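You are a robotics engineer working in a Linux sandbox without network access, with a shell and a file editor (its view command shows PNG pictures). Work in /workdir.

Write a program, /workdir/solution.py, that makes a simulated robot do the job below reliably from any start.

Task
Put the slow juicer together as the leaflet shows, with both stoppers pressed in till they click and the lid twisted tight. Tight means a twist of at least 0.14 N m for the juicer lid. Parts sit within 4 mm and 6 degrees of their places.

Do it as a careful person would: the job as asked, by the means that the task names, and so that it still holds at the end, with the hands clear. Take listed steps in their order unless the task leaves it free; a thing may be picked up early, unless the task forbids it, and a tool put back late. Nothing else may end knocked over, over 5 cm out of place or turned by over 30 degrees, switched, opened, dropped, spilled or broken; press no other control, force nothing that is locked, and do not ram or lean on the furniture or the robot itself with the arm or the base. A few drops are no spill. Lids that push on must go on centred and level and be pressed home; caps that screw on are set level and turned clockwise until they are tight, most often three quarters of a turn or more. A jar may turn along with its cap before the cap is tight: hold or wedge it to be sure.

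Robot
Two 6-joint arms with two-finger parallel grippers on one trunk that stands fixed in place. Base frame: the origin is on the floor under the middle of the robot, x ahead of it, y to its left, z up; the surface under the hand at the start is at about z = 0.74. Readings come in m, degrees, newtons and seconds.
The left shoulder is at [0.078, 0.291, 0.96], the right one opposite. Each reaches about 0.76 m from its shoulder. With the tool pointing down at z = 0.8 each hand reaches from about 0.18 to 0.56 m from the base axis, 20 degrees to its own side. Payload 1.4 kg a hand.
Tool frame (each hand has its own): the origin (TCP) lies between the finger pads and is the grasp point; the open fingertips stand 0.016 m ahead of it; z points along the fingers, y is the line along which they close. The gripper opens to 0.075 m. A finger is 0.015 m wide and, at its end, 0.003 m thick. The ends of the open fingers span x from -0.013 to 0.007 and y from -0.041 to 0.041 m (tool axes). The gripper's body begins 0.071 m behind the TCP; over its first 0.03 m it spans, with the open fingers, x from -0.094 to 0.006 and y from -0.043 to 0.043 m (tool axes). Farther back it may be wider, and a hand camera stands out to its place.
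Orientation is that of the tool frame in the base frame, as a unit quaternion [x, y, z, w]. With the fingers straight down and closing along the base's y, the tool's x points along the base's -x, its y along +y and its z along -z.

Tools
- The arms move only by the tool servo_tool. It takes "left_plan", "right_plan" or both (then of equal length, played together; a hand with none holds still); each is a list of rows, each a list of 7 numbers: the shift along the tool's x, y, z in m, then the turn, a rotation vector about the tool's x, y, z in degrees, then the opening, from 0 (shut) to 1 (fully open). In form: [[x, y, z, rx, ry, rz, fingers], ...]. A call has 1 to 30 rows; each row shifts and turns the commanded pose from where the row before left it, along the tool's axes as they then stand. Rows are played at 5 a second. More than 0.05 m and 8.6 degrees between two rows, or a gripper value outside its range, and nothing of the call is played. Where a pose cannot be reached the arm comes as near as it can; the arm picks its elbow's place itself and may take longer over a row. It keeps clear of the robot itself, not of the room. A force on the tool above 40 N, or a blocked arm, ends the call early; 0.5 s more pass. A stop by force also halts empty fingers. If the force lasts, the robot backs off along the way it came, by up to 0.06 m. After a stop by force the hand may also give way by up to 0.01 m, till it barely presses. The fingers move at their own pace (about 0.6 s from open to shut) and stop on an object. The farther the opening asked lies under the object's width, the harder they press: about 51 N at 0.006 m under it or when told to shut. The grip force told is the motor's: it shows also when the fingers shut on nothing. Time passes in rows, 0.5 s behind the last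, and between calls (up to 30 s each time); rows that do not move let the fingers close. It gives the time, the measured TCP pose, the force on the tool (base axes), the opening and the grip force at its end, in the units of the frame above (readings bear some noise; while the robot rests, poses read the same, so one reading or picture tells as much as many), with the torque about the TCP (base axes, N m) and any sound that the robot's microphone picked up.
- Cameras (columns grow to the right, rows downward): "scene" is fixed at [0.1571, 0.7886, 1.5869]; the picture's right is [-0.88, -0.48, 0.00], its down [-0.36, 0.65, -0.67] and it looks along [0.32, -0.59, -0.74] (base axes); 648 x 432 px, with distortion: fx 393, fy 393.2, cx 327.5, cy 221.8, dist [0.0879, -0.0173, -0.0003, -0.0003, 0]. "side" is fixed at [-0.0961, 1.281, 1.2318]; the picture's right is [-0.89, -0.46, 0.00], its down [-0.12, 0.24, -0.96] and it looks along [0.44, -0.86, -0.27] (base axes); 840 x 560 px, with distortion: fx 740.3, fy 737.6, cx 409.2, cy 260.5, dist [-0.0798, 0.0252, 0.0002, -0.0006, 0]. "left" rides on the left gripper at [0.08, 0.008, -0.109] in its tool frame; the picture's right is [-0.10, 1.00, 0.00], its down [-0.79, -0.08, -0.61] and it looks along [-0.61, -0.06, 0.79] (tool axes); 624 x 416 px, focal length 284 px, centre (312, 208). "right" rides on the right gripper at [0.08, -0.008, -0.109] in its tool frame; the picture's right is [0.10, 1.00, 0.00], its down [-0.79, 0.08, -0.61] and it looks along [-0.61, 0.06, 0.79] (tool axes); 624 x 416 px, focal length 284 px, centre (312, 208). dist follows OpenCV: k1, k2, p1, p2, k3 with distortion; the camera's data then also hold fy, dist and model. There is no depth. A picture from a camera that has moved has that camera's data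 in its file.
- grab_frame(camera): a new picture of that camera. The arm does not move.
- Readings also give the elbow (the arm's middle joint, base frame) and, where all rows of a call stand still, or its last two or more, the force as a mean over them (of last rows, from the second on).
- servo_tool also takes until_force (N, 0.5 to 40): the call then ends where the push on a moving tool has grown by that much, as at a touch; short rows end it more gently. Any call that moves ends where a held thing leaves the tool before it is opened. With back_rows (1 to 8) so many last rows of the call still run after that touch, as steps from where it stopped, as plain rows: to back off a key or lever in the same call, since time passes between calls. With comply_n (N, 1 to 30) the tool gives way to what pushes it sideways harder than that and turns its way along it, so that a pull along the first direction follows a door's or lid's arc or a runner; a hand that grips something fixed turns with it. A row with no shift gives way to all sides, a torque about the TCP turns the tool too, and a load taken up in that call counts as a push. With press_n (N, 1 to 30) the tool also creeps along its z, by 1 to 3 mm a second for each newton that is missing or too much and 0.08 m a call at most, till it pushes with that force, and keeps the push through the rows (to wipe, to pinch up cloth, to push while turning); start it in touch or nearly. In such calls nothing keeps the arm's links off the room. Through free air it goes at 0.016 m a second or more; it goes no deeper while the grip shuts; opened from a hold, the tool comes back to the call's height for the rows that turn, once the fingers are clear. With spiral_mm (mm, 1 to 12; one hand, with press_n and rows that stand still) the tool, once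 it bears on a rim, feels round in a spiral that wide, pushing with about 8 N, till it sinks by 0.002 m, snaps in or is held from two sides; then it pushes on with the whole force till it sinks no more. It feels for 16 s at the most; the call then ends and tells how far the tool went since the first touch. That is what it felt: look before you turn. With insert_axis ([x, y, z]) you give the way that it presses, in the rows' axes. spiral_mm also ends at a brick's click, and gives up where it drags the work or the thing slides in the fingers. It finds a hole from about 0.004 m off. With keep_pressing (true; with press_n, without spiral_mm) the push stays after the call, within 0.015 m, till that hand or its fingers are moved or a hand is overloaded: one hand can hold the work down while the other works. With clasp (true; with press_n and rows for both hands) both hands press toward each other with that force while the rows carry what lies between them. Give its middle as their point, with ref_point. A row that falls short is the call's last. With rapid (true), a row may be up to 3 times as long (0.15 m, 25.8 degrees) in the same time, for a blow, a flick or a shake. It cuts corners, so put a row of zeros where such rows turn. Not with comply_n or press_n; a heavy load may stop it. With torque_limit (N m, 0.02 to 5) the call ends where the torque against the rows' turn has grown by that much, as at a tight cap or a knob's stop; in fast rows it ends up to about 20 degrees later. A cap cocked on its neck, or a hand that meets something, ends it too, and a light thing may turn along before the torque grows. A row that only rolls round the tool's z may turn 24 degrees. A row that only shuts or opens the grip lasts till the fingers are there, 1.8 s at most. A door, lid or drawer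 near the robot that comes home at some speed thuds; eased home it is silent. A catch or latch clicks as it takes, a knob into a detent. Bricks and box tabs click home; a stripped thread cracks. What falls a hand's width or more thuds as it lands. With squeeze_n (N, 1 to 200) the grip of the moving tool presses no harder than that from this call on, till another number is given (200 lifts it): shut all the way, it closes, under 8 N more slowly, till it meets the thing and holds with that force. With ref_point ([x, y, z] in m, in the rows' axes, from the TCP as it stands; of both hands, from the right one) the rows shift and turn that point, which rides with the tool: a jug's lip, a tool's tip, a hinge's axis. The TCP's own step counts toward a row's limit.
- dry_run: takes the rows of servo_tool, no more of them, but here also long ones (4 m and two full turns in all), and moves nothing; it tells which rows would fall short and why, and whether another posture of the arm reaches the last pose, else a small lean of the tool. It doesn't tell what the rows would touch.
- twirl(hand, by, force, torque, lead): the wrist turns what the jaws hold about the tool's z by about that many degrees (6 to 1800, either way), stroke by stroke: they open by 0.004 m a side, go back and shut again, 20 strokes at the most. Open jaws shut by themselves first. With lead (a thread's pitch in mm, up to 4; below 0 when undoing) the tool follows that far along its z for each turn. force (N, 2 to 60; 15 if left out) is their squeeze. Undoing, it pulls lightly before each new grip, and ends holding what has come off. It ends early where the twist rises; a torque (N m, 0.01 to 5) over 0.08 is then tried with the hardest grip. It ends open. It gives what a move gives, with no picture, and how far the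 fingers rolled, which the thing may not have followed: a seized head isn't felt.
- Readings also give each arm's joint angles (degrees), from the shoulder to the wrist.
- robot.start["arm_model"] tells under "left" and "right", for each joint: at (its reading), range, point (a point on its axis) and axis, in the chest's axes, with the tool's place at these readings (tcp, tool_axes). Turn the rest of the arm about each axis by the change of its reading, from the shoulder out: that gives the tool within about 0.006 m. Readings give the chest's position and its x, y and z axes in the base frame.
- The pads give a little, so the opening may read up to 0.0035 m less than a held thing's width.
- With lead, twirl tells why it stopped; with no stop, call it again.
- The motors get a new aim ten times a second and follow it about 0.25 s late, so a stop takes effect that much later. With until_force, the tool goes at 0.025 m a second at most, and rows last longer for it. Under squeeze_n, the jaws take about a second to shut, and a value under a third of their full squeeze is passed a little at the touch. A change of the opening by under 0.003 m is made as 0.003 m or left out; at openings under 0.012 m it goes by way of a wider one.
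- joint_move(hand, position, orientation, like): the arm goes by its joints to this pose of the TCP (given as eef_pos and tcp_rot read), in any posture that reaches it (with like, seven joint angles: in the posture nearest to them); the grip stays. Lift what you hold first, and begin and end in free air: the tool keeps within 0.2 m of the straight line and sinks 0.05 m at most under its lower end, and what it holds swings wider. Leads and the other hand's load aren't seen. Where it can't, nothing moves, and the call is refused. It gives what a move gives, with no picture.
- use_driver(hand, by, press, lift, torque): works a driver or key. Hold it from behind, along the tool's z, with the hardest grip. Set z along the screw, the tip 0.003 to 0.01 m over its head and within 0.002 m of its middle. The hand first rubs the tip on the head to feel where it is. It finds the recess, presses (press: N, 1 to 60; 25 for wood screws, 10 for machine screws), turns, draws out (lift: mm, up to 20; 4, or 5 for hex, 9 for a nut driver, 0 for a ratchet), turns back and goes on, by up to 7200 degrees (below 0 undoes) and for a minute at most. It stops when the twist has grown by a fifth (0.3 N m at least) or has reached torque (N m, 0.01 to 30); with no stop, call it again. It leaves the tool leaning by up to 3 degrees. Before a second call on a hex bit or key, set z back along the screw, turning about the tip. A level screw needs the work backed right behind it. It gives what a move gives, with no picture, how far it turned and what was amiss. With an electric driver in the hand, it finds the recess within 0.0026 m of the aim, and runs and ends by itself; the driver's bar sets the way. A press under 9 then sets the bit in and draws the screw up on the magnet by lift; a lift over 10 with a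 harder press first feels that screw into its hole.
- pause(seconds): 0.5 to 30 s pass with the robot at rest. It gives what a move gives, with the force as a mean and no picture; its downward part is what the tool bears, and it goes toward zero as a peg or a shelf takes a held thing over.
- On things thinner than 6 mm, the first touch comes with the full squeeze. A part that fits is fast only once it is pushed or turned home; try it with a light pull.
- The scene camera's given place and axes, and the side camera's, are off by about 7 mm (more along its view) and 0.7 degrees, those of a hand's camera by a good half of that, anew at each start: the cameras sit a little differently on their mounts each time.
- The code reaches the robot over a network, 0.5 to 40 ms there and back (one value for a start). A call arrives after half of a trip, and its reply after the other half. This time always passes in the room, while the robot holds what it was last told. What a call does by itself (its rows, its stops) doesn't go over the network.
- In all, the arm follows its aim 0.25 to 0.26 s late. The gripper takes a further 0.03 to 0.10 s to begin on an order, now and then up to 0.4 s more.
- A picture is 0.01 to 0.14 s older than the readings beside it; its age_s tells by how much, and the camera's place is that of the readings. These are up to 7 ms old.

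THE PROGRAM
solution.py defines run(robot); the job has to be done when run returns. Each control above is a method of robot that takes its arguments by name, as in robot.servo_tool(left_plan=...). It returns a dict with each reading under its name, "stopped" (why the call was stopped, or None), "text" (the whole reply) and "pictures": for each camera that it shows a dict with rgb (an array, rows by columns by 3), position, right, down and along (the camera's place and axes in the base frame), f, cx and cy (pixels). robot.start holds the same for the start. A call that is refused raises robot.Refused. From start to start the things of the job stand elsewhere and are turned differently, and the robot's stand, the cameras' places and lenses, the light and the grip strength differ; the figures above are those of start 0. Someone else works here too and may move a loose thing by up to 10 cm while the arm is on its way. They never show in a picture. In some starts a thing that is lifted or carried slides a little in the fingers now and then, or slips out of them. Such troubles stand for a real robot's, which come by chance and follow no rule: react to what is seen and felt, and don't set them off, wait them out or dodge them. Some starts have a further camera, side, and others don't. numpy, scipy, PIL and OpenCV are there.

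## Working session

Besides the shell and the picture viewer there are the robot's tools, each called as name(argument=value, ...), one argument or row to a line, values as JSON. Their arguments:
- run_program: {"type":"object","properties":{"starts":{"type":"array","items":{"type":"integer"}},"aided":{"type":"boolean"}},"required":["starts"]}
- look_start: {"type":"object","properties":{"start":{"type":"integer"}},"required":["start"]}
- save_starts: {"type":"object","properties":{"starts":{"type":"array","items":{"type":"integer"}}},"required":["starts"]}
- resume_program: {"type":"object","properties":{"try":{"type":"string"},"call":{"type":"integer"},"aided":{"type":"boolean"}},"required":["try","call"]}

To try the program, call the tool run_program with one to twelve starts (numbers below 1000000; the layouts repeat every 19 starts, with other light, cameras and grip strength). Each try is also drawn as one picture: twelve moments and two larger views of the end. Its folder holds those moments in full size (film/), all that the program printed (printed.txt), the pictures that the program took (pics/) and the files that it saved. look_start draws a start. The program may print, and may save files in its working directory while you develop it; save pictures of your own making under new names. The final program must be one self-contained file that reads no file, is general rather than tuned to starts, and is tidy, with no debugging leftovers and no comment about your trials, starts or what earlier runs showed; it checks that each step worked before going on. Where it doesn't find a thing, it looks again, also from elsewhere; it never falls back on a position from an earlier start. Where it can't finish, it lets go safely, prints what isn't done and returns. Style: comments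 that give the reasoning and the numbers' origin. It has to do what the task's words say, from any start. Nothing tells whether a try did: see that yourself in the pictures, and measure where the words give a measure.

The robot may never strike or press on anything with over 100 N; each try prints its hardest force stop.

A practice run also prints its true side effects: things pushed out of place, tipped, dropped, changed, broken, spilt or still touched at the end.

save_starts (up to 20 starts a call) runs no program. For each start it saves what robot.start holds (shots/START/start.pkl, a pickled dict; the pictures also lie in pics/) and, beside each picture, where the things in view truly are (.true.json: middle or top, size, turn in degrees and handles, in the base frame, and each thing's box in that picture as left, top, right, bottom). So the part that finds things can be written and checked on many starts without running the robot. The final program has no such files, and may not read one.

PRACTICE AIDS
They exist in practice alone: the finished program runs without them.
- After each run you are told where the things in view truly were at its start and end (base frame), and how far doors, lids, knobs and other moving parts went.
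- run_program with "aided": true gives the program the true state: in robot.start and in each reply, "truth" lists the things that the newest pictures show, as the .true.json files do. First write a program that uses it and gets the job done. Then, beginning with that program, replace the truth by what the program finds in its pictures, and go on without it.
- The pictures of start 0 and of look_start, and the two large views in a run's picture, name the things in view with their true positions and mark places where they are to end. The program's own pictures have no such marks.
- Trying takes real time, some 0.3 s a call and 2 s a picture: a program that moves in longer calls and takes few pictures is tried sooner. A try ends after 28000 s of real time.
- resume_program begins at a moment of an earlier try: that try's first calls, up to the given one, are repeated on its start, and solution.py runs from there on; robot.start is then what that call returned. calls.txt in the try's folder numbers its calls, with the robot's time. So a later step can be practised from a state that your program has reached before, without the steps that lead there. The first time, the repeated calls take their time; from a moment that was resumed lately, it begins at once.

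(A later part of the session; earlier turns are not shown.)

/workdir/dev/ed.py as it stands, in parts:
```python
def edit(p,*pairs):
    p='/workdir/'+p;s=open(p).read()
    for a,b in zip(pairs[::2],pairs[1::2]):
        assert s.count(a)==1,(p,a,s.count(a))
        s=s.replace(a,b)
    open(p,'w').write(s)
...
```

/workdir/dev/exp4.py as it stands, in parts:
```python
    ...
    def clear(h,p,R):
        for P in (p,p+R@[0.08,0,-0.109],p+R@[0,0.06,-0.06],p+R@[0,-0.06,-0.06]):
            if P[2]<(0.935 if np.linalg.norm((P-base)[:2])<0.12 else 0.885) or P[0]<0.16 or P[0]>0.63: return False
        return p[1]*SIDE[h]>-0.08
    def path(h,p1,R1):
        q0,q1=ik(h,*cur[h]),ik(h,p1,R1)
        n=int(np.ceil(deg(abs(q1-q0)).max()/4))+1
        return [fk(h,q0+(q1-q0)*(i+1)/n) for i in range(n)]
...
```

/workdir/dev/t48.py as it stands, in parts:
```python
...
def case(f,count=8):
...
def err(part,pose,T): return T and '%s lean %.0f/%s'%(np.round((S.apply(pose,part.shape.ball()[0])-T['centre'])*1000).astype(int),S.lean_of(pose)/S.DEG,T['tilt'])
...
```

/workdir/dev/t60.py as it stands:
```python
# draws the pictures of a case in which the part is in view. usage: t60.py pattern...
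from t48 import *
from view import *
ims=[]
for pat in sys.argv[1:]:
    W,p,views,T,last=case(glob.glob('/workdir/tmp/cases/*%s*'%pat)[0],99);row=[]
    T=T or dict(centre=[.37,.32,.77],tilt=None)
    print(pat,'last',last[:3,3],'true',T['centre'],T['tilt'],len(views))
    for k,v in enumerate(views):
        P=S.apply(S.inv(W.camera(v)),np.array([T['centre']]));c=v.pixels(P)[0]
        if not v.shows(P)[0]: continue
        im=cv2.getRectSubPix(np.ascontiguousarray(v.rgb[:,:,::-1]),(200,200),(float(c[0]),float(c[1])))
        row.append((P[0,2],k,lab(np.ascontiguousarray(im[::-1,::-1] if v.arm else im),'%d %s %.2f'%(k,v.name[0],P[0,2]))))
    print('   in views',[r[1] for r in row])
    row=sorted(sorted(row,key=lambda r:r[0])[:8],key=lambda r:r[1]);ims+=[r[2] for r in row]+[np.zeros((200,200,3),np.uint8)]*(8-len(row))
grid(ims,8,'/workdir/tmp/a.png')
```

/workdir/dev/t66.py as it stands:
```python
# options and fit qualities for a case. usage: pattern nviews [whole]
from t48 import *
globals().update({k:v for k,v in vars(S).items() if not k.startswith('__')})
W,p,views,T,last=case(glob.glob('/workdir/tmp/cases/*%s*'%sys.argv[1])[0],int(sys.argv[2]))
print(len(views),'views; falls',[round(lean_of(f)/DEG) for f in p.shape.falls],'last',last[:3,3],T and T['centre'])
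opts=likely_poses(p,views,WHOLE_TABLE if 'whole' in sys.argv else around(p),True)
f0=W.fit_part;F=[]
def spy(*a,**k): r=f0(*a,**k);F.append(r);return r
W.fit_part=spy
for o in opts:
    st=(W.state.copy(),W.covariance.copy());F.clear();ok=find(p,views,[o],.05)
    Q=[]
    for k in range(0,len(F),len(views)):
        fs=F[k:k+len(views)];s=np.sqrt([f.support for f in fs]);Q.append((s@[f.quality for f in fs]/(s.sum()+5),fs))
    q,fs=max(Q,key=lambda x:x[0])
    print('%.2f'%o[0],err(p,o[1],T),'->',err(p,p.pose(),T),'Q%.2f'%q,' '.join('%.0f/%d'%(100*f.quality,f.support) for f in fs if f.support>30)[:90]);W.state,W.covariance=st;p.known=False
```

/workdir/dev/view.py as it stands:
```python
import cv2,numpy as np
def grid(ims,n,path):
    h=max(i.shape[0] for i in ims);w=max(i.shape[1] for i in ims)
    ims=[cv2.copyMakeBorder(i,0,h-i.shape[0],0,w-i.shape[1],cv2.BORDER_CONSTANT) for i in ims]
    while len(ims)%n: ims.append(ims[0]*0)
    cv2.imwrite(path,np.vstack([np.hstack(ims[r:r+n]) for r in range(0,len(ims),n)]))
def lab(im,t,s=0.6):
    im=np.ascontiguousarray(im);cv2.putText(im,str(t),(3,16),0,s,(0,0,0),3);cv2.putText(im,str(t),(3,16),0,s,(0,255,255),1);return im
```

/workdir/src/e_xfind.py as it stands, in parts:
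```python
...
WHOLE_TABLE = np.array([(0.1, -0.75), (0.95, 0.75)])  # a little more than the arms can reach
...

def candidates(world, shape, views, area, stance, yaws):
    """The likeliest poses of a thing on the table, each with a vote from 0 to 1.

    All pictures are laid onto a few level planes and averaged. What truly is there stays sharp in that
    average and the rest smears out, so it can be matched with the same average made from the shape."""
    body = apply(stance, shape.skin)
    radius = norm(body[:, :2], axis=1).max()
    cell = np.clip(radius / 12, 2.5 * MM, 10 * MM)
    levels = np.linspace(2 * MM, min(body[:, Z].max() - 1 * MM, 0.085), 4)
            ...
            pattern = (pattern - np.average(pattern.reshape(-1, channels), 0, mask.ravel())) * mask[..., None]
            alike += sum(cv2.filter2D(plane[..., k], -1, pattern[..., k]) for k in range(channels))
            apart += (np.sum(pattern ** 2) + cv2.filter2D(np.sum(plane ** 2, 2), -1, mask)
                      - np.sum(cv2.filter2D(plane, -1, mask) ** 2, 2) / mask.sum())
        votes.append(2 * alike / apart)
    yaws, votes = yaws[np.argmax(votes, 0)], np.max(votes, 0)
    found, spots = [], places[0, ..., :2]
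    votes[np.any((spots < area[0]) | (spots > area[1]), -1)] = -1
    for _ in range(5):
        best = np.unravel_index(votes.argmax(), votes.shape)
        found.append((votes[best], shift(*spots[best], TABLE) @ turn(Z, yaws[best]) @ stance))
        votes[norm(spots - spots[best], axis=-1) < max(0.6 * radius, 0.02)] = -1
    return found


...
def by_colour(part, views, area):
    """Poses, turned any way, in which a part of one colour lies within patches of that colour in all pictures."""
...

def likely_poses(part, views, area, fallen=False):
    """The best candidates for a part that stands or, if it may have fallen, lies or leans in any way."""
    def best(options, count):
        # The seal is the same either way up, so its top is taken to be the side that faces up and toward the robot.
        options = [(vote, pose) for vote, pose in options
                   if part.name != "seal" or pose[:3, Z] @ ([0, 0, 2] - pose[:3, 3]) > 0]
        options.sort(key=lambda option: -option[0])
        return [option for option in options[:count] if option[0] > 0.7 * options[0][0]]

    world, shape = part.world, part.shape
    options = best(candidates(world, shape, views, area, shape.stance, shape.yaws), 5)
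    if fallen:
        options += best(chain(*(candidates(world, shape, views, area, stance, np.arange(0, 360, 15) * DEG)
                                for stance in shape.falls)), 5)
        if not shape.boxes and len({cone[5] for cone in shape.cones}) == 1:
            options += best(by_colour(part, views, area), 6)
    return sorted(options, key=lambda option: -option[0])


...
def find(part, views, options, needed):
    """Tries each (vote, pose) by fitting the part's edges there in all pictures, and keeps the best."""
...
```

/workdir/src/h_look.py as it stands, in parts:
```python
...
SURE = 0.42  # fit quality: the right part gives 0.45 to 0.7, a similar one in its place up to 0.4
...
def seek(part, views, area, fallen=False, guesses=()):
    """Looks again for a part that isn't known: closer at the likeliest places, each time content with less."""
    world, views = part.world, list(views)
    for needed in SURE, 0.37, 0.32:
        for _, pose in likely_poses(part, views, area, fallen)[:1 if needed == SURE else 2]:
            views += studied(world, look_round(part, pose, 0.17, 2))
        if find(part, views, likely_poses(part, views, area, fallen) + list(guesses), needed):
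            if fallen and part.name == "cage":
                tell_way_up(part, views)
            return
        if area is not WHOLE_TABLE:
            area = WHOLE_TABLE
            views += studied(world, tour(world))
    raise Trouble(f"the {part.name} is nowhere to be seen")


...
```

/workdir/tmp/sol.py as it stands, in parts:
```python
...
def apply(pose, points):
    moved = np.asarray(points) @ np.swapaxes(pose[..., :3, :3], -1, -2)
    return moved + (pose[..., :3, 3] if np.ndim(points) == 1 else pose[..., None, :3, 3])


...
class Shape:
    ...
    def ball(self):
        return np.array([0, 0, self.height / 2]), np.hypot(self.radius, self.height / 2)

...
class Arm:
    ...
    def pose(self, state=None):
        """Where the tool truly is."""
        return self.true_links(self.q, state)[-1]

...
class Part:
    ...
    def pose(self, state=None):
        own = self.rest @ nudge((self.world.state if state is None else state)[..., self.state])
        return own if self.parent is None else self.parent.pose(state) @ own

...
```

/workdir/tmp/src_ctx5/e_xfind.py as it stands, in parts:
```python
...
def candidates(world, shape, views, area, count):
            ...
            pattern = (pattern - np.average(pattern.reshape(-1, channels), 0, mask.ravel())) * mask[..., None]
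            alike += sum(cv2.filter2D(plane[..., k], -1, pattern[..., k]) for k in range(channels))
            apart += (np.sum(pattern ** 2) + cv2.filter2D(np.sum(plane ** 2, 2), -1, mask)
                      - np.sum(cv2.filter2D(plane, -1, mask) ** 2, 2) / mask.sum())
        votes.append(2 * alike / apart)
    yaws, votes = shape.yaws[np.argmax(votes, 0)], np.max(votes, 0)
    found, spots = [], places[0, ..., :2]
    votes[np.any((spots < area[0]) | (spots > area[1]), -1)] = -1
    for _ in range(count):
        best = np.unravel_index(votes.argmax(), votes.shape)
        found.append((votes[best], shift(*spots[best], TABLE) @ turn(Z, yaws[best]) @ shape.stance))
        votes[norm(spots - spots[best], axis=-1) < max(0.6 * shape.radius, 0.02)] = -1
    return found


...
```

```bash
cd /workdir/dev; export OMP_NUM_THREADS=1; timeout 200 python3 t66.py 036_start2_0617 8 | cut -c1-140; timeout 200 python3 t66.py 041_start145 8 | cut -c1-140;  timeout 200 python3 t66.py 044_start5_0837 30 whole | cut -c1-140; timeout 200 python3 t60.py 036_start2_0617 041_start145 044_start5_0837 044_start8_0093 044_start0_0230 044_start5_0190
```

```text
8 views; falls [122, 180, 54, 90] last [ 0.24 -0.37  0.74] [0.279, -0.357, 0.75]
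0.85 [-1  1  0] lean 180/180 -> [-2  0  0] lean 177/180 Q0.56 65/31 65/36 67/35 61/31 60/30 57/38
0.84 [-1  2  1] lean 90/180 -> [-1  1 -1] lean 88/180 Q0.51 57/36 56/34 53/32 59/35 57/34
0.84 [0 1 2] lean 54/180 -> [-1  1 -2] lean 54/180 Q0.47 43/31 60/36 59/36 62/31 56/36
0.82 [-4 -3  4] lean 122/180 -> [-2 -1 -1] lean 122/180 Q0.50 59/39 60/34 58/33 55/37
0.82 [-1  1  0] lean 0/180 -> [-2  0  0] lean 0/180 Q0.56 67/36 69/36 71/32 74/35 67/33 61/31 32/37
0.75 [-3 -2  3] lean 158/180 -> [-2  0  1] lean 165/180 Q0.54 49/39 56/31 56/34 54/36
0.73 [-2 -1  2] lean 93/180 -> [ 0 -1 -1] lean 93/180 Q0.45 
0.73 [0 0 1] lean 96/180 -> [-1  0 -1] lean 99/180 Q0.45 52/31
0.72 [-3 -2  2] lean 34/180 -> [-1  1 -3] lean 26/180 Q0.60 60/42 70/34 65/34 63/33
0.72 [-3  2  1] lean 90/180 -> [-1  2 -1] lean 89/180 Q0.51 62/37 56/34 53/32 64/33 52/31
8 views; falls [180, 88] last [0.57 0.26 0.86] [0.57, 0.238, 0.795]
0.63 [17 -4  9] lean 143/0 -> [3 1 1] lean 173/0 Q0.34 17/58 25/34 41/53 61/35 40/41
0.63 [16 -6 13] lean 47/0 -> [17 -7 15] lean 46/0 Q0.23 20/47 51/32 33/44 18/41 18/40 9/64
0.46 [-115  -31  -28] lean 88/0 -> [-115  -31  -28] lean 88/0 Q0.13 7/80 11/79 12/37 29/43
0.44 [ 80 -27 -28] lean 88/0 -> [ 77 -40 -28] lean 88/0 Q0.12 7/51 5/44
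0.41 [ 18  -5 -13] lean 180/0 -> [3 1 0] lean 172/0 Q0.38 48/44 36/58 46/35 45/35 34/44 43/47 45/42
0.38 [-105    2  -28] lean 88/0 -> [-105    2  -28] lean 88/0 Q0.10 7/51 7/56 19/30
0.36 [ 73 -60 -28] lean 88/0 -> [ 63 -71 -15] lean 74/0 Q0.14 
0.36 [ 13  -2 -13] lean 0/0 -> [  9  -4 -12] lean 0/0 Q0.30 37/63 51/45 19/59 44/53 11/36 53/38 24/48
0.35 [-134  -30  -13] lean 0/0 -> [-127  -28  -13] lean 0/0 Q0.10 9/57 4/91 4/81 5/54
0.32 [ 36 -10 -13] lean 0/0 -> [ 13 -13 -12] lean 0/0 Q0.24 36/61 19/59 19/44 36/48 20/50 48/45
0.28 [-114  -25  -13] lean 0/0 -> [-123  -26  -12] lean 0/0 Q0.11 3/62 4/95 1/80 11/61
0.26 [ 93 -10 -13] lean 0/0 -> [-114  -25  -12] lean 0/0 Q0.04 5/77 3/58 0/64 6/57 2/56 8/61
30 views; falls [114, 180] last [0.47 0.11 1.07] [0.236, -0.134, 0.781]
0.46 [314 -98   0] lean 114/114 -> [323 -90 -11] lean 124/114 Q0.19 14/187 17/129 20/106 26/63 26/39 24/150 23/153 26/53 23/44 20/128 16/140
0.43 [615 -38   0] lean 114/114 -> [615 -38   0] lean 114/114 Q0.15 21/40 21/40
0.40 [628 136   0] lean 114/114 -> [625 116 -12] lean 128/114 Q0.13 13/55 7/76
0.39 [621  11   0] lean 114/114 -> [621  11   0] lean 114/114 Q0.09 14/36 14/35
0.38 [530 173   0] lean 114/114 -> [530 173   0] lean 114/114 Q0.13 12/53 13/52 20/41 9/60 22/59 22/39
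0.21 [ 488 -442   11] lean 0/114 -> [ 488 -442   11] lean 0/114 Q0.11 2/93 4/154 6/136 8/129 7/105 18/91 7/49 15/92 26/69 24/39 26/55
0.21 [545 128  11] lean 0/114 -> [545 128  11] lean 0/114 Q0.16 17/61 17/69 14/38 19/61 9/49 18/33 24/33
0.19 [ 521 -432   11] lean 0/114 -> [ 521 -432   11] lean 0/114 Q0.12 6/112 5/149 6/137 12/122 4/101 20/77 7/72 15/84 31/55 32/40
0.18 [ 454 -432   11] lean 0/114 -> [ 454 -432   11] lean 0/114 Q0.09 2/91 4/169 7/141 7/48 5/134 7/118 13/107 5/35 14/92 21/86 24/50 25/57
0.16 [342 -31  11] lean 0/114 -> [350 -27  12] lean 0/114 Q0.13 14/240 12/260 4/111 17/112 11/208 19/143 14/138 16/140 13/163 16/135 4/51 15
036_start2_0617 last [ 0.24 -0.37  0.74] true [0.279, -0.357, 0.75] 180 8
   in views [0, 1, 2, 3, 4, 5, 6, 7]
041_start145 last [0.57 0.26 0.86] true [0.57, 0.238, 0.795] 0 8
   in views [0, 1, 2, 3, 4, 5, 6, 7]
044_start5_0837 last [0.47 0.11 1.07] true [0.236, -0.134, 0.781] 114 34
   in views [4, 5, 6, 7, 8, 9, 13, 14, 18, 19, 21, 22, 29, 31]
044_start8_0093 last [ 0.46 -0.39  0.93] true [0.4, -0.614, 0.767] 88 34
   in views [0, 3, 5, 6, 9, 14, 18, 20, 22, 31, 32]
044_start0_0230 last [0.59 0.14 0.96] true [0.571, 0.115, 0.873] 180 26
   in views [0, 1, 2, 3, 4, 5, 6, 7, 8, 9, 11, 12, 15, 16, 17, 18, 22, 23, 25]
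044_start5_0190 last [0.56 0.12 0.97] true [0.539, 0.082, 0.885] 0 34
   in views [0, 1, 2, 3, 4, 6, 7, 8, 11, 15, 16, 17, 18, 22, 23, 25, 26, 27, 28, 30]
```

View /workdir/tmp/a.png

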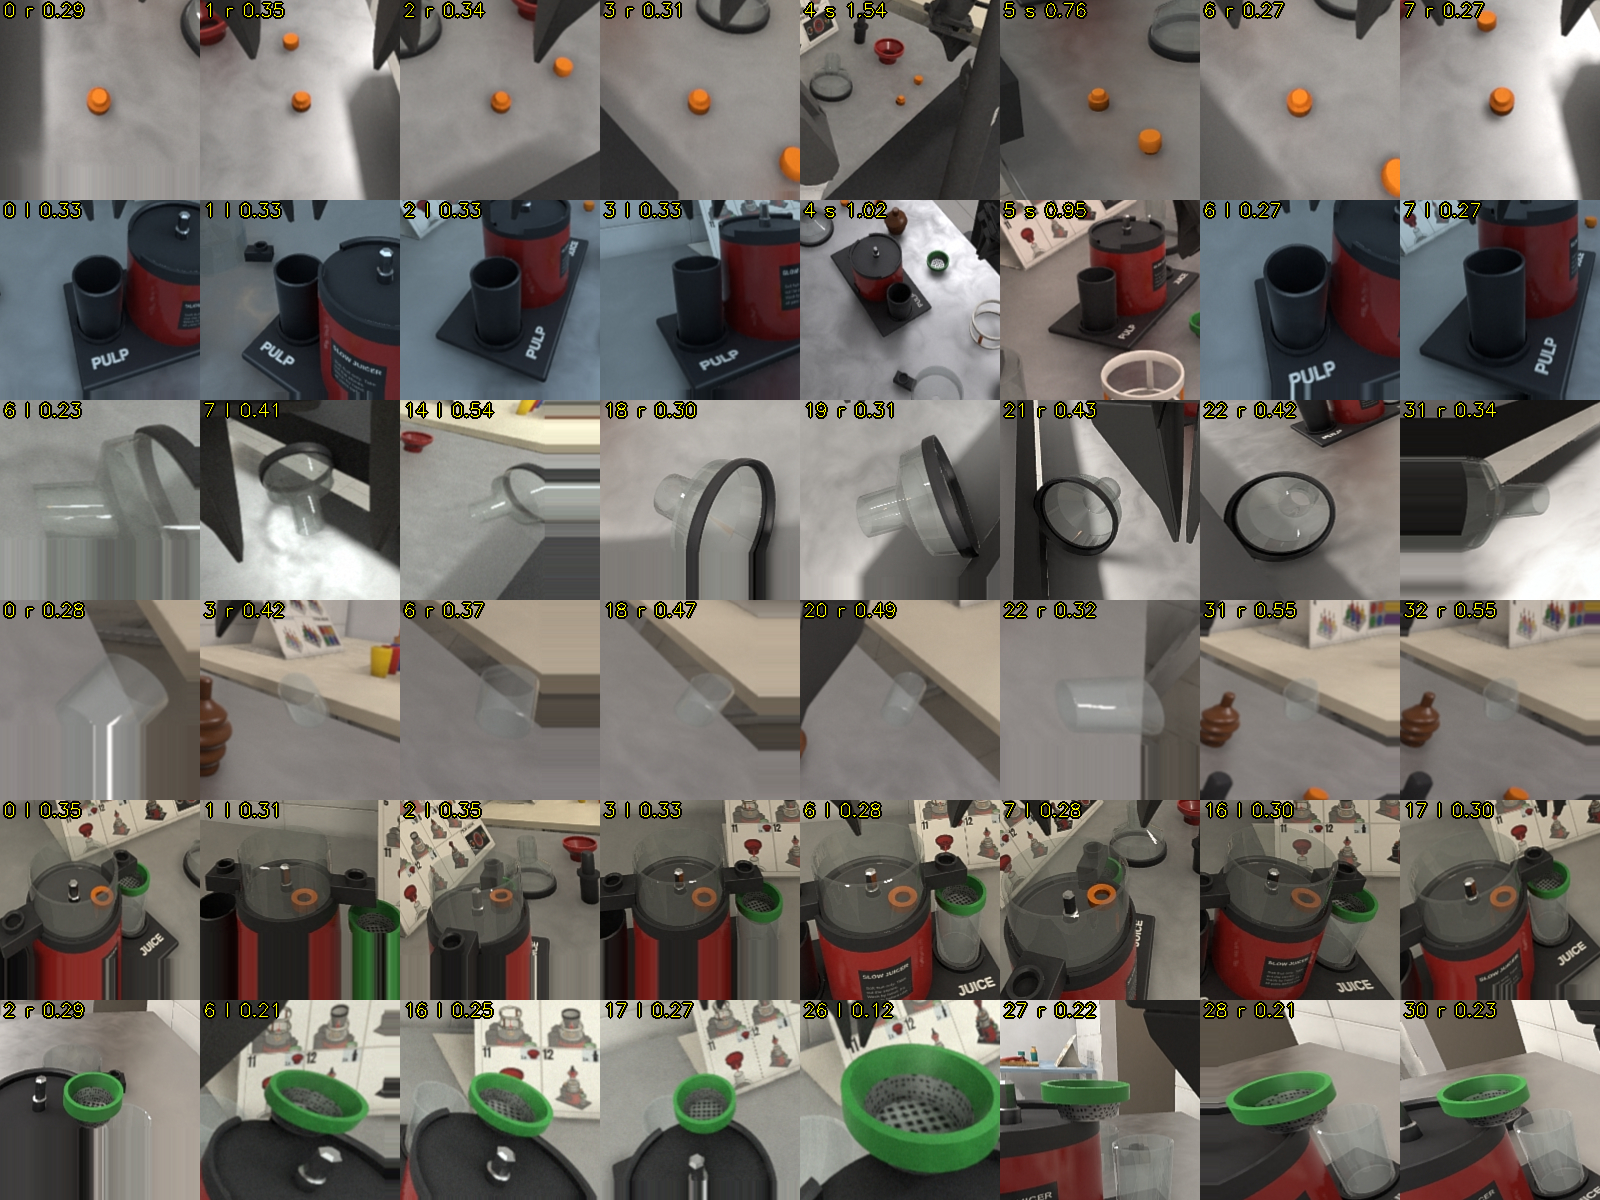

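```bash
cd /workdir && python3 - <<'E'
import sys;sys.path.insert(0,'dev')
from ed import *
edit('src/e_xfind.py','def candidates(world, shape, views, area, stance, yaws):','def candidates(world, shape, views, area, stance, yaws, count):',
'    for _ in range(5):\n        best = np.unravel','    for _ in range(count):\n        best = np.unravel',
'def likely_poses(part, views, area, fallen=False):','def likely_poses(part, views, area, fallen=False, count=5):',
'    def best(options, count):','    def best(options):',
'if option[0] > 0.7 * options[0][0]]','if option[0] > 3.5 / count * options[0][0]]',
'best(candidates(world, shape, views, area, shape.stance, shape.yaws), 5)','best(candidates(world, shape, views, area, shape.stance, shape.yaws, count))',
'''np.arange(0, 360, 15) * DEG)
                                for stance in shape.falls)), 5)''','''np.arange(0, 360, 15) * DEG, count)
                                for stance in shape.falls)))''','best(by_colour(part, views, area), 6)','best(by_colour(part, views, area))')
E
cd dev; cat > t70.py <<'E'
# rank of the true place in a wide net. usage: pattern...
from t48 import *
globals().update({k:v for k,v in vars(S).items() if not k.startswith('__')})
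for pat in sys.argv[1:]:
  W,p,views,T,last=case(glob.glob('/workdir/tmp/cases/*%s*'%pat)[0],30)
  t0=time.time();opts=likely_poses(p,views,WHOLE_TABLE,True,40);print(pat,len(opts),'%.0f s'%(time.time()-t0))
  f0=W.fit_part;F=[]
  def spy(*a,**k): r=f0(*a,**k);F.append(r);return r
  W.fit_part=spy
  for n,o in enumerate(opts):
    st=(W.state.copy(),W.covariance.copy());F.clear();ok=find(p,views,[o],.05)
    Q=[]
    for k in range(0,len(F),len(views)):
        fs=F[k:k+len(views)];s=np.sqrt([f.support for f in fs]);Q.append((s@[f.quality for f in fs]/(s.sum()+5),fs))
    q,fs=max(Q,key=lambda x:x[0])
    if q>.26 or norm(apply(o[1],p.shape.ball()[0])-T['centre'])<.04: print(n,'%.2f'%o[0],err(p,o[1],T),'->',err(p,p.pose(),T),'Q%.2f'%q,' '.join('%.0f/%d'%(100*f.quality,f.support) for f in fs if f.support>10)[:70])
    W.state,W.covariance=st;p.known=False
  print('%.0f s'%(time.time()-t0),flush=True)
E
export OMP_NUM_THREADS=1; (timeout 570 python3 t70.py 044_start5_0837 044_start5_0190) > /tmp/o1.txt 2>&1  & (timeout 570 python3 t70.py 044_start8_0093 )> /tmp/o2.txt 2>&1 ; wait; cut -c1-170 /tmp/o1.txt /tmp/o2.txt
```

```text
044_start5_0837 80 12 s
26 0.28 [-10 -11   0] lean 114/114 -> [-10  -2  -1] lean 114/114 Q0.53 60/134 43/145 66/187 55/144 55/174 64/12 55/137 60/17 43/67 50/84 55/1
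48 0.15 [333 220  11] lean 0/114 -> [324 229  12] lean 0/114 Q0.28 26/60 27/70 34/26 25/21 22/29 28/22 36/26 28/34 37/27 34/37 34/37
70 s
044_start5_0190 80 29 s
64 s
044_start8_0093 82 24 s
0 0.48 [-147  544    1] lean 91/88 -> [-149  533    2] lean 91/88 Q0.27 34/28 11/27 27/22 26/22 20/19 26/26 34/23 24/19 25/16 53/14 37/19 37/1
1 0.48 [-147  546    0] lean 87/88 -> [-146  546    3] lean 87/88 Q0.26 21/31 24/35 17/31 25/33 22/31 25/29 40/24 43/13 26/23 35/21 25/17 39/1
7 0.22 [163 958   0] lean 88/88 -> [166 952  -3] lean 87/88 Q0.29 26/32 31/27 37/25 26/13 25/14 21/22 21/12 45/15 51/15
9 0.22 [ -8 219  15] lean 180/88 -> [ -7 218  29] lean 180/88 Q0.31 29/23 35/27 31/30 25/24 22/28 25/29 33/14 33/11 47/12 32/23 35/21 33/1
10 0.21 [ 161 1257    0] lean 88/88 -> [ 163 1256   -2] lean 90/88 Q0.28 17/27 27/18 11/13 22/20 50/11 21/12 21/12
11 0.21 [ 45 512   0] lean 88/88 -> [ 47 523   0] lean 89/88 Q0.33 10/10 49/26 40/30 34/19 57/12 27/23 35/26 28/22 34/24 31/20 40/22 32/1
32 0.19 [ 357 -136    0] lean 88/88 -> [ 357 -139    4] lean 88/88 Q0.28 31/22 30/11 29/20 39/15 24/18 24/18 22/16 35/14 46/11 44/10 27/25 29/2
43 0.17 [490 804  15] lean 0/88 -> [489 805  15] lean 0/88 Q0.26 35/23 32/19 44/10 29/16 33/20 22/18 21/14 37/14 26/16 33/16
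56 0.15 [485 859  15] lean 0/88 -> [488 857  16] lean 0/88 Q0.29 33/22 35/21 45/13 31/19 49/10 26/18 23/15 31/15 27/10 8/12 9/12
59 s
```

```bash
cd /workdir && python3 - <<'E'
import sys;sys.path.insert(0,'dev')
from ed import *
edit('src/h_look.py','''    """Looks again for a part that isn't known: closer at the likeliest places, each time content with less."""
''','''    """Looks again for a part that isn't known: closer at the likeliest places, each time content with less.

    Shadows and the table's edges can outvote it, so in one round many more places are tried."""
''','    for needed in SURE, 0.37, 0.32:','    for needed, count in (SURE, 5), (0.37, 40), (0.32, 5):',
'likely_poses(part, views, area, fallen) + list(guesses)','likely_poses(part, views, area, fallen, count) + list(guesses)')
edit('src/e_xfind.py','''        return [option for option in options[:count] if option[0] > 3.5 / count * options[0][0]]
''','''        return [option for option in options[:count] if option[0] > 0.93 ** count * options[0][0]]
''')
E
awk 'length>120{print FILENAME": "FNR}' src/*.py; sed -n '/^def likely_poses/,/^def lettering/p' src/e_xfind.py; python3 dev/build.py aid rec trace; rm -f runs/056*/log.pkl runs/044*/log.pkl; df -h /workdir | tail -1
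```

```text
def likely_poses(part, views, area, fallen=False, count=5):
    """The best candidates for a part that stands or, if it may have fallen, lies or leans in any way."""
    def best(options):
        # The seal is the same either way up, so its top is taken to be the side that faces up and toward the robot.
        options = [(vote, pose) for vote, pose in options
                   if part.name != "seal" or pose[:3, Z] @ ([0, 0, 2] - pose[:3, 3]) > 0]
        options.sort(key=lambda option: -option[0])
        return [option for option in options[:count] if option[0] > 0.93 ** count * options[0][0]]

    world, shape = part.world, part.shape
    options = best(candidates(world, shape, views, area, shape.stance, shape.yaws, count))
    if fallen:
        options += best(chain(*(candidates(world, shape, views, area, stance, np.arange(0, 360, 15) * DEG, count)
                                for stance in shape.falls)))
        if not shape.boxes and len({cone[5] for cone in shape.cones}) == 1:
            options += best(by_colour(part, views, area))
    return sorted(options, key=lambda option: -option[0])


def lettering(world, views, side):
2428 lines
/dev/vda        252G   12G   70G  14% /
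```

run_program(
  starts=[178,179,180,181,182,183],
  aided=true,
)

```text
start 178: the program ran to its end; ended at 774 s after 560 calls; force stops 0; side effects: none; picture: runs/059_start178/film.png
truly, at the start (base frame, m): juicer base middle [0.555, 0.076, 0.818], turned -99.0 degrees; juice cup middle [0.385, -0.375, 0.783], turned -148.0 degrees; pulp cup middle [0.379, 0.2, 0.783], turned 104.0 degrees; cup sieve middle [0.389, 0.096, 0.752], turned 16.0 degrees; juicer bowl middle [0.597, 0.425, 0.769], turned -113.0 degrees; shaft seal middle [0.431, 0.009, 0.744], turned 71.0 degrees; wiper cage middle [0.363, 0.328, 0.773], turned -107.0 degrees; juicing screen middle [0.372, 0.502, 0.779], turned -151.0 degrees; auger middle [0.409, -0.091, 0.784], turned 83.0 degrees; hopper middle [0.592, -0.372, 0.762], turned -36.0 degrees; pusher middle [0.445, -0.255, 0.788], turned -8.0 degrees; spout stopper middle [0.316, 0.024, 0.75], turned -146.0 degrees; spout stopper middle [0.301, 0.12, 0.75], turned -37.0 degrees; juicer lid middle [0.599, -0.185, 0.792], turned -78.0 degrees
truly, at the end (base frame, m): juicer base middle [0.555, 0.076, 0.818], turned -99.0 degrees; juice cup middle [0.54, -0.02, 0.795], turned -87.0 degrees; pulp cup middle [0.569, 0.172, 0.795], turned 56.0 degrees; juicer bowl middle [0.555, 0.076, 0.894], turned -99.0 degrees; wiper cage middle [0.555, 0.076, 0.902], turned -101.0 degrees; juicing screen middle [0.555, 0.075, 0.908], turned 148.0 degrees; auger middle [0.555, 0.076, 0.921], turned 85.0 degrees; hopper middle [0.556, 0.076, 1.027], turned 14.0 degrees; pusher middle [0.556, 0.075, 1.019], turned 33.0 degrees; spout stopper middle [0.569, 0.155, 0.896], turned -156.0 degrees; juicer lid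 middle [0.555, 0.076, 0.967], turned 123.0 degrees
pulcup juicup sie [143 a part has slipped out of the fingers] <sought 158 bowl at[588.> [174 a part has slipped out of the fingers] <sought 189 bowl at[585.> bow sea cag scr aug pulsto juisto lid hop pus
all seated | calls 560 real 1027 cpu 163

start 179: the program ran to its end; ended at 782 s after 605 calls; force stops 0; side effects: none; picture: runs/059_start179/film.png
truly, at the start (base frame, m): juicer base middle [0.456, 0.019, 0.818], turned -65.0 degrees; juice cup middle [0.344, -0.51, 0.783], turned 75.0 degrees; pulp cup middle [0.259, 0.089, 0.783], turned -17.0 degrees; cup sieve middle [0.255, -0.06, 0.752], turned -23.0 degrees; juicer bowl middle [0.59, 0.328, 0.769], turned -89.0 degrees; shaft seal middle [0.216, 0.021, 0.744], turned 12.0 degrees; wiper cage middle [0.252, 0.265, 0.773], turned 131.0 degrees; juicing screen middle [0.421, 0.32, 0.779], turned 70.0 degrees; auger middle [0.394, -0.393, 0.784], turned -71.0 degrees; hopper middle [0.521, -0.418, 0.762], turned -48.0 degrees; pusher middle [0.249, -0.227, 0.788], turned -7.0 degrees; spout stopper middle [0.184, -0.056, 0.75], turned -20.0 degrees; spout stopper middle [0.225, -0.409, 0.75], turned -111.0 degrees; juicer lid middle [0.414, -0.248, 0.792], turned 77.0 degrees
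truly, at the end (base frame, m): juicer base middle [0.456, 0.019, 0.818], turned -65.0 degrees; juice cup middle [0.498, -0.069, 0.795], turned -160.0 degrees; pulp cup middle [0.415, 0.107, 0.795], turned -12.0 degrees; cup sieve middle [0.499, -0.069, 0.836], turned 12.0 degrees; juicer bowl middle [0.456, 0.02, 0.894], turned -66.0 degrees; wiper cage middle [0.456, 0.021, 0.902], turned 115.0 degrees; juicing screen middle [0.457, 0.02, 0.908], turned 32.0 degrees; auger middle [0.456, 0.019, 0.921], turned -61.0 degrees; hopper middle [0.456, 0.021, 1.027], turned -1.0 degrees; pusher middle [0.456, 0.02, 1.019], turned 38.0 degrees; spout stopper middle [0.488, -0.053, 0.896], turned 55.0 degrees; juicer lid middle [0.456, 0.02, 0.967], turned -79.0 degrees
<sought 44 juice stopper> pulcup (cag-) juicup (cag-) sie bow (cag-) (cag-) sea? (cag-) sea cag scr aug pulsto juisto? juisto lid hop pus
all seated | calls 605 real 1070 cpu 149

start 180: the program ran to its end; ended at 792 s after 606 calls; force stops 0; side effects: none; picture: runs/059_start180/film.png
truly, at the start (base frame, m): juicer base middle [0.57, -0.01, 0.818], turned -90.0 degrees; juice cup middle [0.56, -0.396, 0.783], turned -105.0 degrees; pulp cup middle [0.751, 0.002, 0.783], turned 51.0 degrees; cup sieve middle [0.416, 0.004, 0.752], turned 71.0 degrees; juicer bowl middle [0.739, 0.33, 0.769], turned 42.0 degrees; shaft seal middle [0.402, -0.34, 0.744], turned -1.0 degrees; wiper cage middle [0.429, 0.241, 0.773], turned -107.0 degrees; juicing screen middle [0.451, 0.371, 0.779], turned -80.0 degrees; auger middle [0.418, -0.12, 0.784], turned 9.0 degrees; hopper middle [0.414, -0.235, 0.762], turned -35.0 degrees; pusher middle [0.369, -0.404, 0.788], turned 49.0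 degrees; spout stopper middle [0.454, -0.407, 0.75], turned 59.0 degrees; spout stopper middle [0.539, -0.256, 0.75], turned -150.0 degrees; juicer lid middle [0.656, -0.27, 0.792], turned -6.0 degrees
truly, at the end (base frame, m): juicer base middle [0.553, -0.024, 0.818], turned -95.0 degrees; juice cup middle [0.545, -0.121, 0.795], turned -40.0 degrees; pulp cup middle [0.561, 0.073, 0.795], turned 56.0 degrees; cup sieve middle [0.546, -0.121, 0.836], turned 65.0 degrees; juicer bowl middle [0.554, -0.023, 0.894], turned -97.0 degrees; wiper cage middle [0.553, -0.023, 0.902], turned -97.0 degrees; juicing screen middle [0.554, -0.024, 0.908], turned -136.0 degrees; auger middle [0.554, -0.024, 0.922], turned -28.0 degrees; hopper middle [0.554, -0.023, 1.027], turned -30.0 degrees; pusher middle [0.554, -0.022, 1.019], turned 142.0 degrees; spout stopper middle [0.563, 0.057, 0.896], turned 92.0 degrees; spout stopper middle [0.544, -0.102, 0.896], turned -97.0 degrees; juicer lid middle [0.554, -0.023, 0.967], turned -163.0 degrees
<sought 42 juice cup> <pulled 73 [548.6 -25.4]> pulcup juicup sie bow? bow sea cag scr aug pulsto? pulsto juisto lid hop pus
OFF stopper[-1.7  2.9  0. ] t0 y0 | calls 606 real 1088 cpu 132

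start 181: the program ran to its end; ended at 777 s after 637 calls; force stops 0; side effects: none; picture: runs/059_start181/film.png
truly, at the start (base frame, m): juicer base middle [0.549, 0.17, 0.818], turned 5.0 degrees; juice cup middle [0.407, -0.197, 0.783], turned -62.0 degrees; pulp cup middle [0.318, 0.246, 0.783], turned -34.0 degrees; cup sieve middle [0.344, 0.061, 0.752], turned -75.0 degrees; juicer bowl middle [0.53, 0.393, 0.769], turned -171.0 degrees; shaft seal middle [0.366, -0.106, 0.744], turned 148.0 degrees; wiper cage middle [0.331, 0.37, 0.773], turned 70.0 degrees; juicing screen middle [0.335, 0.601, 0.779], turned -145.0 degrees; auger middle [0.405, -0.358, 0.784], turned -77.0 degrees; hopper middle [0.548, -0.307, 0.762], turned -163.0 degrees; pusher middle [0.374, -0.03, 0.788], turned -5.0 degrees; spout stopper middle [0.555, 0.052, 0.75], turned -156.0 degrees; spout stopper middle [0.476, 0.017, 0.75], turned 45.0 degrees; juicer lid middle [0.533, -0.142, 0.792], turned 14.0 degrees
truly, at the end (base frame, m): juicer base middle [0.514, 0.178, 0.818], turned 2.0 degrees; juice cup middle [0.612, 0.182, 0.795], turned -47.0 degrees; pulp cup middle [0.416, 0.174, 0.795], turned -32.0 degrees; cup sieve middle [0.613, 0.181, 0.836], turned -33.0 degrees; juicer bowl middle [0.513, 0.178, 0.894], turned 1.0 degrees; wiper cage middle [0.514, 0.178, 0.902], turned 1.0 degrees; juicing screen middle [0.514, 0.179, 0.908], turned 150.0 degrees; auger middle [0.514, 0.178, 0.921], turned -4.0 degrees; hopper middle [0.513, 0.178, 1.027], turned -99.0 degrees; pusher middle [0.514, 0.177, 1.019], turned 26.0 degrees; spout stopper middle [0.433, 0.176, 0.896], turned -164.0 degrees; spout stopper middle [0.593, 0.18,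 0.896], turned 77.0 degrees; juicer lid middle [0.513, 0.178, 0.967], turned -125.0 degrees
<pulled 70 [509.4 179.8]> pulcup (cag-) (cag-) juicup [143 the sieve isn't where it was] (sie+) sie bow? bow (cag-) (cag-) sea cag scr aug? aug pulsto juisto lid hop? hop pus
all seated | calls 637 real 1054 cpu 153

start 182: the program ran to its end; ended at 638 s after 495 calls; force stops 0; side effects: none; picture: runs/059_start182/film.png
truly, at the start (base frame, m): juicer base middle [0.501, 0.04, 0.818], turned -89.0 degrees; juice cup middle [0.355, -0.394, 0.783], turned -177.0 degrees; pulp cup middle [0.367, 0.052, 0.783], turned -112.0 degrees; cup sieve middle [0.373, -0.115, 0.752], turned 153.0 degrees; juicer bowl middle [0.577, 0.321, 0.769], turned -111.0 degrees; shaft seal middle [0.282, 0.148, 0.744], turned 118.0 degrees; wiper cage middle [0.342, 0.299, 0.773], turned -119.0 degrees; juicing screen middle [0.376, 0.461, 0.779], turned -4.0 degrees; auger middle [0.301, -0.22, 0.784], turned 60.0 degrees; hopper middle [0.564, -0.391, 0.762], turned 162.0 degrees; pusher middle [0.275, -0.052, 0.788], turned -124.0 degrees; spout stopper middle [0.388, -0.201, 0.75], turned -2.0 degrees; spout stopper middle [0.271, -0.118, 0.75], turned -99.0 degrees; juicer lid middle [0.541, -0.208, 0.792], turned 24.0 degrees
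truly, at the end (base frame, m): juicer base middle [0.501, 0.04, 0.818], turned -89.0 degrees; juice cup middle [0.504, -0.057, 0.795], turned -95.0 degrees; cup sieve middle [0.503, -0.057, 0.836], turned -176.0 degrees; juicer bowl middle [0.501, 0.042, 0.894], turned -90.0 degrees; wiper cage middle [0.502, 0.041, 0.902], turned -91.0 degrees; juicing screen middle [0.502, 0.04, 0.908], turned -67.0 degrees; auger middle [0.502, 0.04, 0.922], turned 91.0 degrees; hopper middle [0.502, 0.042, 1.027], turned -157.0 degrees; pusher middle [0.502, 0.042, 1.019], turned -83.0 degrees; spout stopper middle [0.501, -0.038, 0.896], turned -89.0 degrees; juicer lid middle [0.501, 0.042, 0.967], turned -136.0 degrees
pulcup juicup sie bow sea cag scr aug pulsto juisto lid hop pus
all seated | calls 495 real 906 cpu 108

start 183: the program ran to its end; ended at 764 s after 573 calls; force stops 0; side effects: none; picture: runs/059_start183/film.png
truly, at the start (base frame, m): juicer base middle [0.57, 0.14, 0.818], turned -90.0 degrees; juice cup middle [0.439, -0.19, 0.783], turned -37.0 degrees; pulp cup middle [0.704, 0.134, 0.783], turned 145.0 degrees; cup sieve middle [0.416, 0.179, 0.752], turned 39.0 degrees; juicer bowl middle [0.615, 0.454, 0.769], turned -61.0 degrees; shaft seal middle [0.438, -0.082, 0.744], turned -57.0 degrees; wiper cage middle [0.416, 0.394, 0.773], turned -73.0 degrees; juicing screen middle [0.433, 0.543, 0.779], turned -90.0 degrees; auger middle [0.445, 0.022, 0.784], turned -72.0 degrees; hopper middle [0.653, -0.35, 0.762], turned 143.0 degrees; pusher middle [0.36, -0.238, 0.788], turned -87.0 degrees; spout stopper middle [0.522, -0.13, 0.75], turned 103.0 degrees; spout stopper middle [0.325, -0.167, 0.75], turned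 29.0 degrees; juicer lid middle [0.639, -0.102, 0.792], turned -82.0 degrees
truly, at the end (base frame, m): juicer base middle [0.57, 0.14, 0.818], turned -90.0 degrees; juice cup middle [0.571, 0.042, 0.795], turned -5.0 degrees; pulp cup middle [0.571, 0.237, 0.795], turned 124.0 degrees; cup sieve middle [0.572, 0.043, 0.836], turned 40.0 degrees; juicer bowl middle [0.57, 0.141, 0.894], turned -91.0 degrees; wiper cage middle [0.57, 0.141, 0.902], turned -92.0 degrees; juicing screen middle [0.571, 0.141, 0.908], turned -151.0 degrees; auger middle [0.57, 0.14, 0.921], turned -85.0 degrees; hopper middle [0.571, 0.142, 1.027], turned -157.0 degrees; pusher middle [0.57, 0.142, 1.019], turned -47.0 degrees; spout stopper middle [0.569, 0.061, 0.896], turned 143.0 degrees; spout stopper middle [0.572, 0.221, 0.896], turned 28.0 degrees; juicer lid middle [0.57, 0.141, 0.967], turned 117.0 degrees
[40 the pulp cup isn't where it was] (pul+) pulcup? pulcup juicup sie bow sea cag scr aug pulsto juisto lid hop? hop pus
all seated | calls 573 real 1036 cpu 161
```

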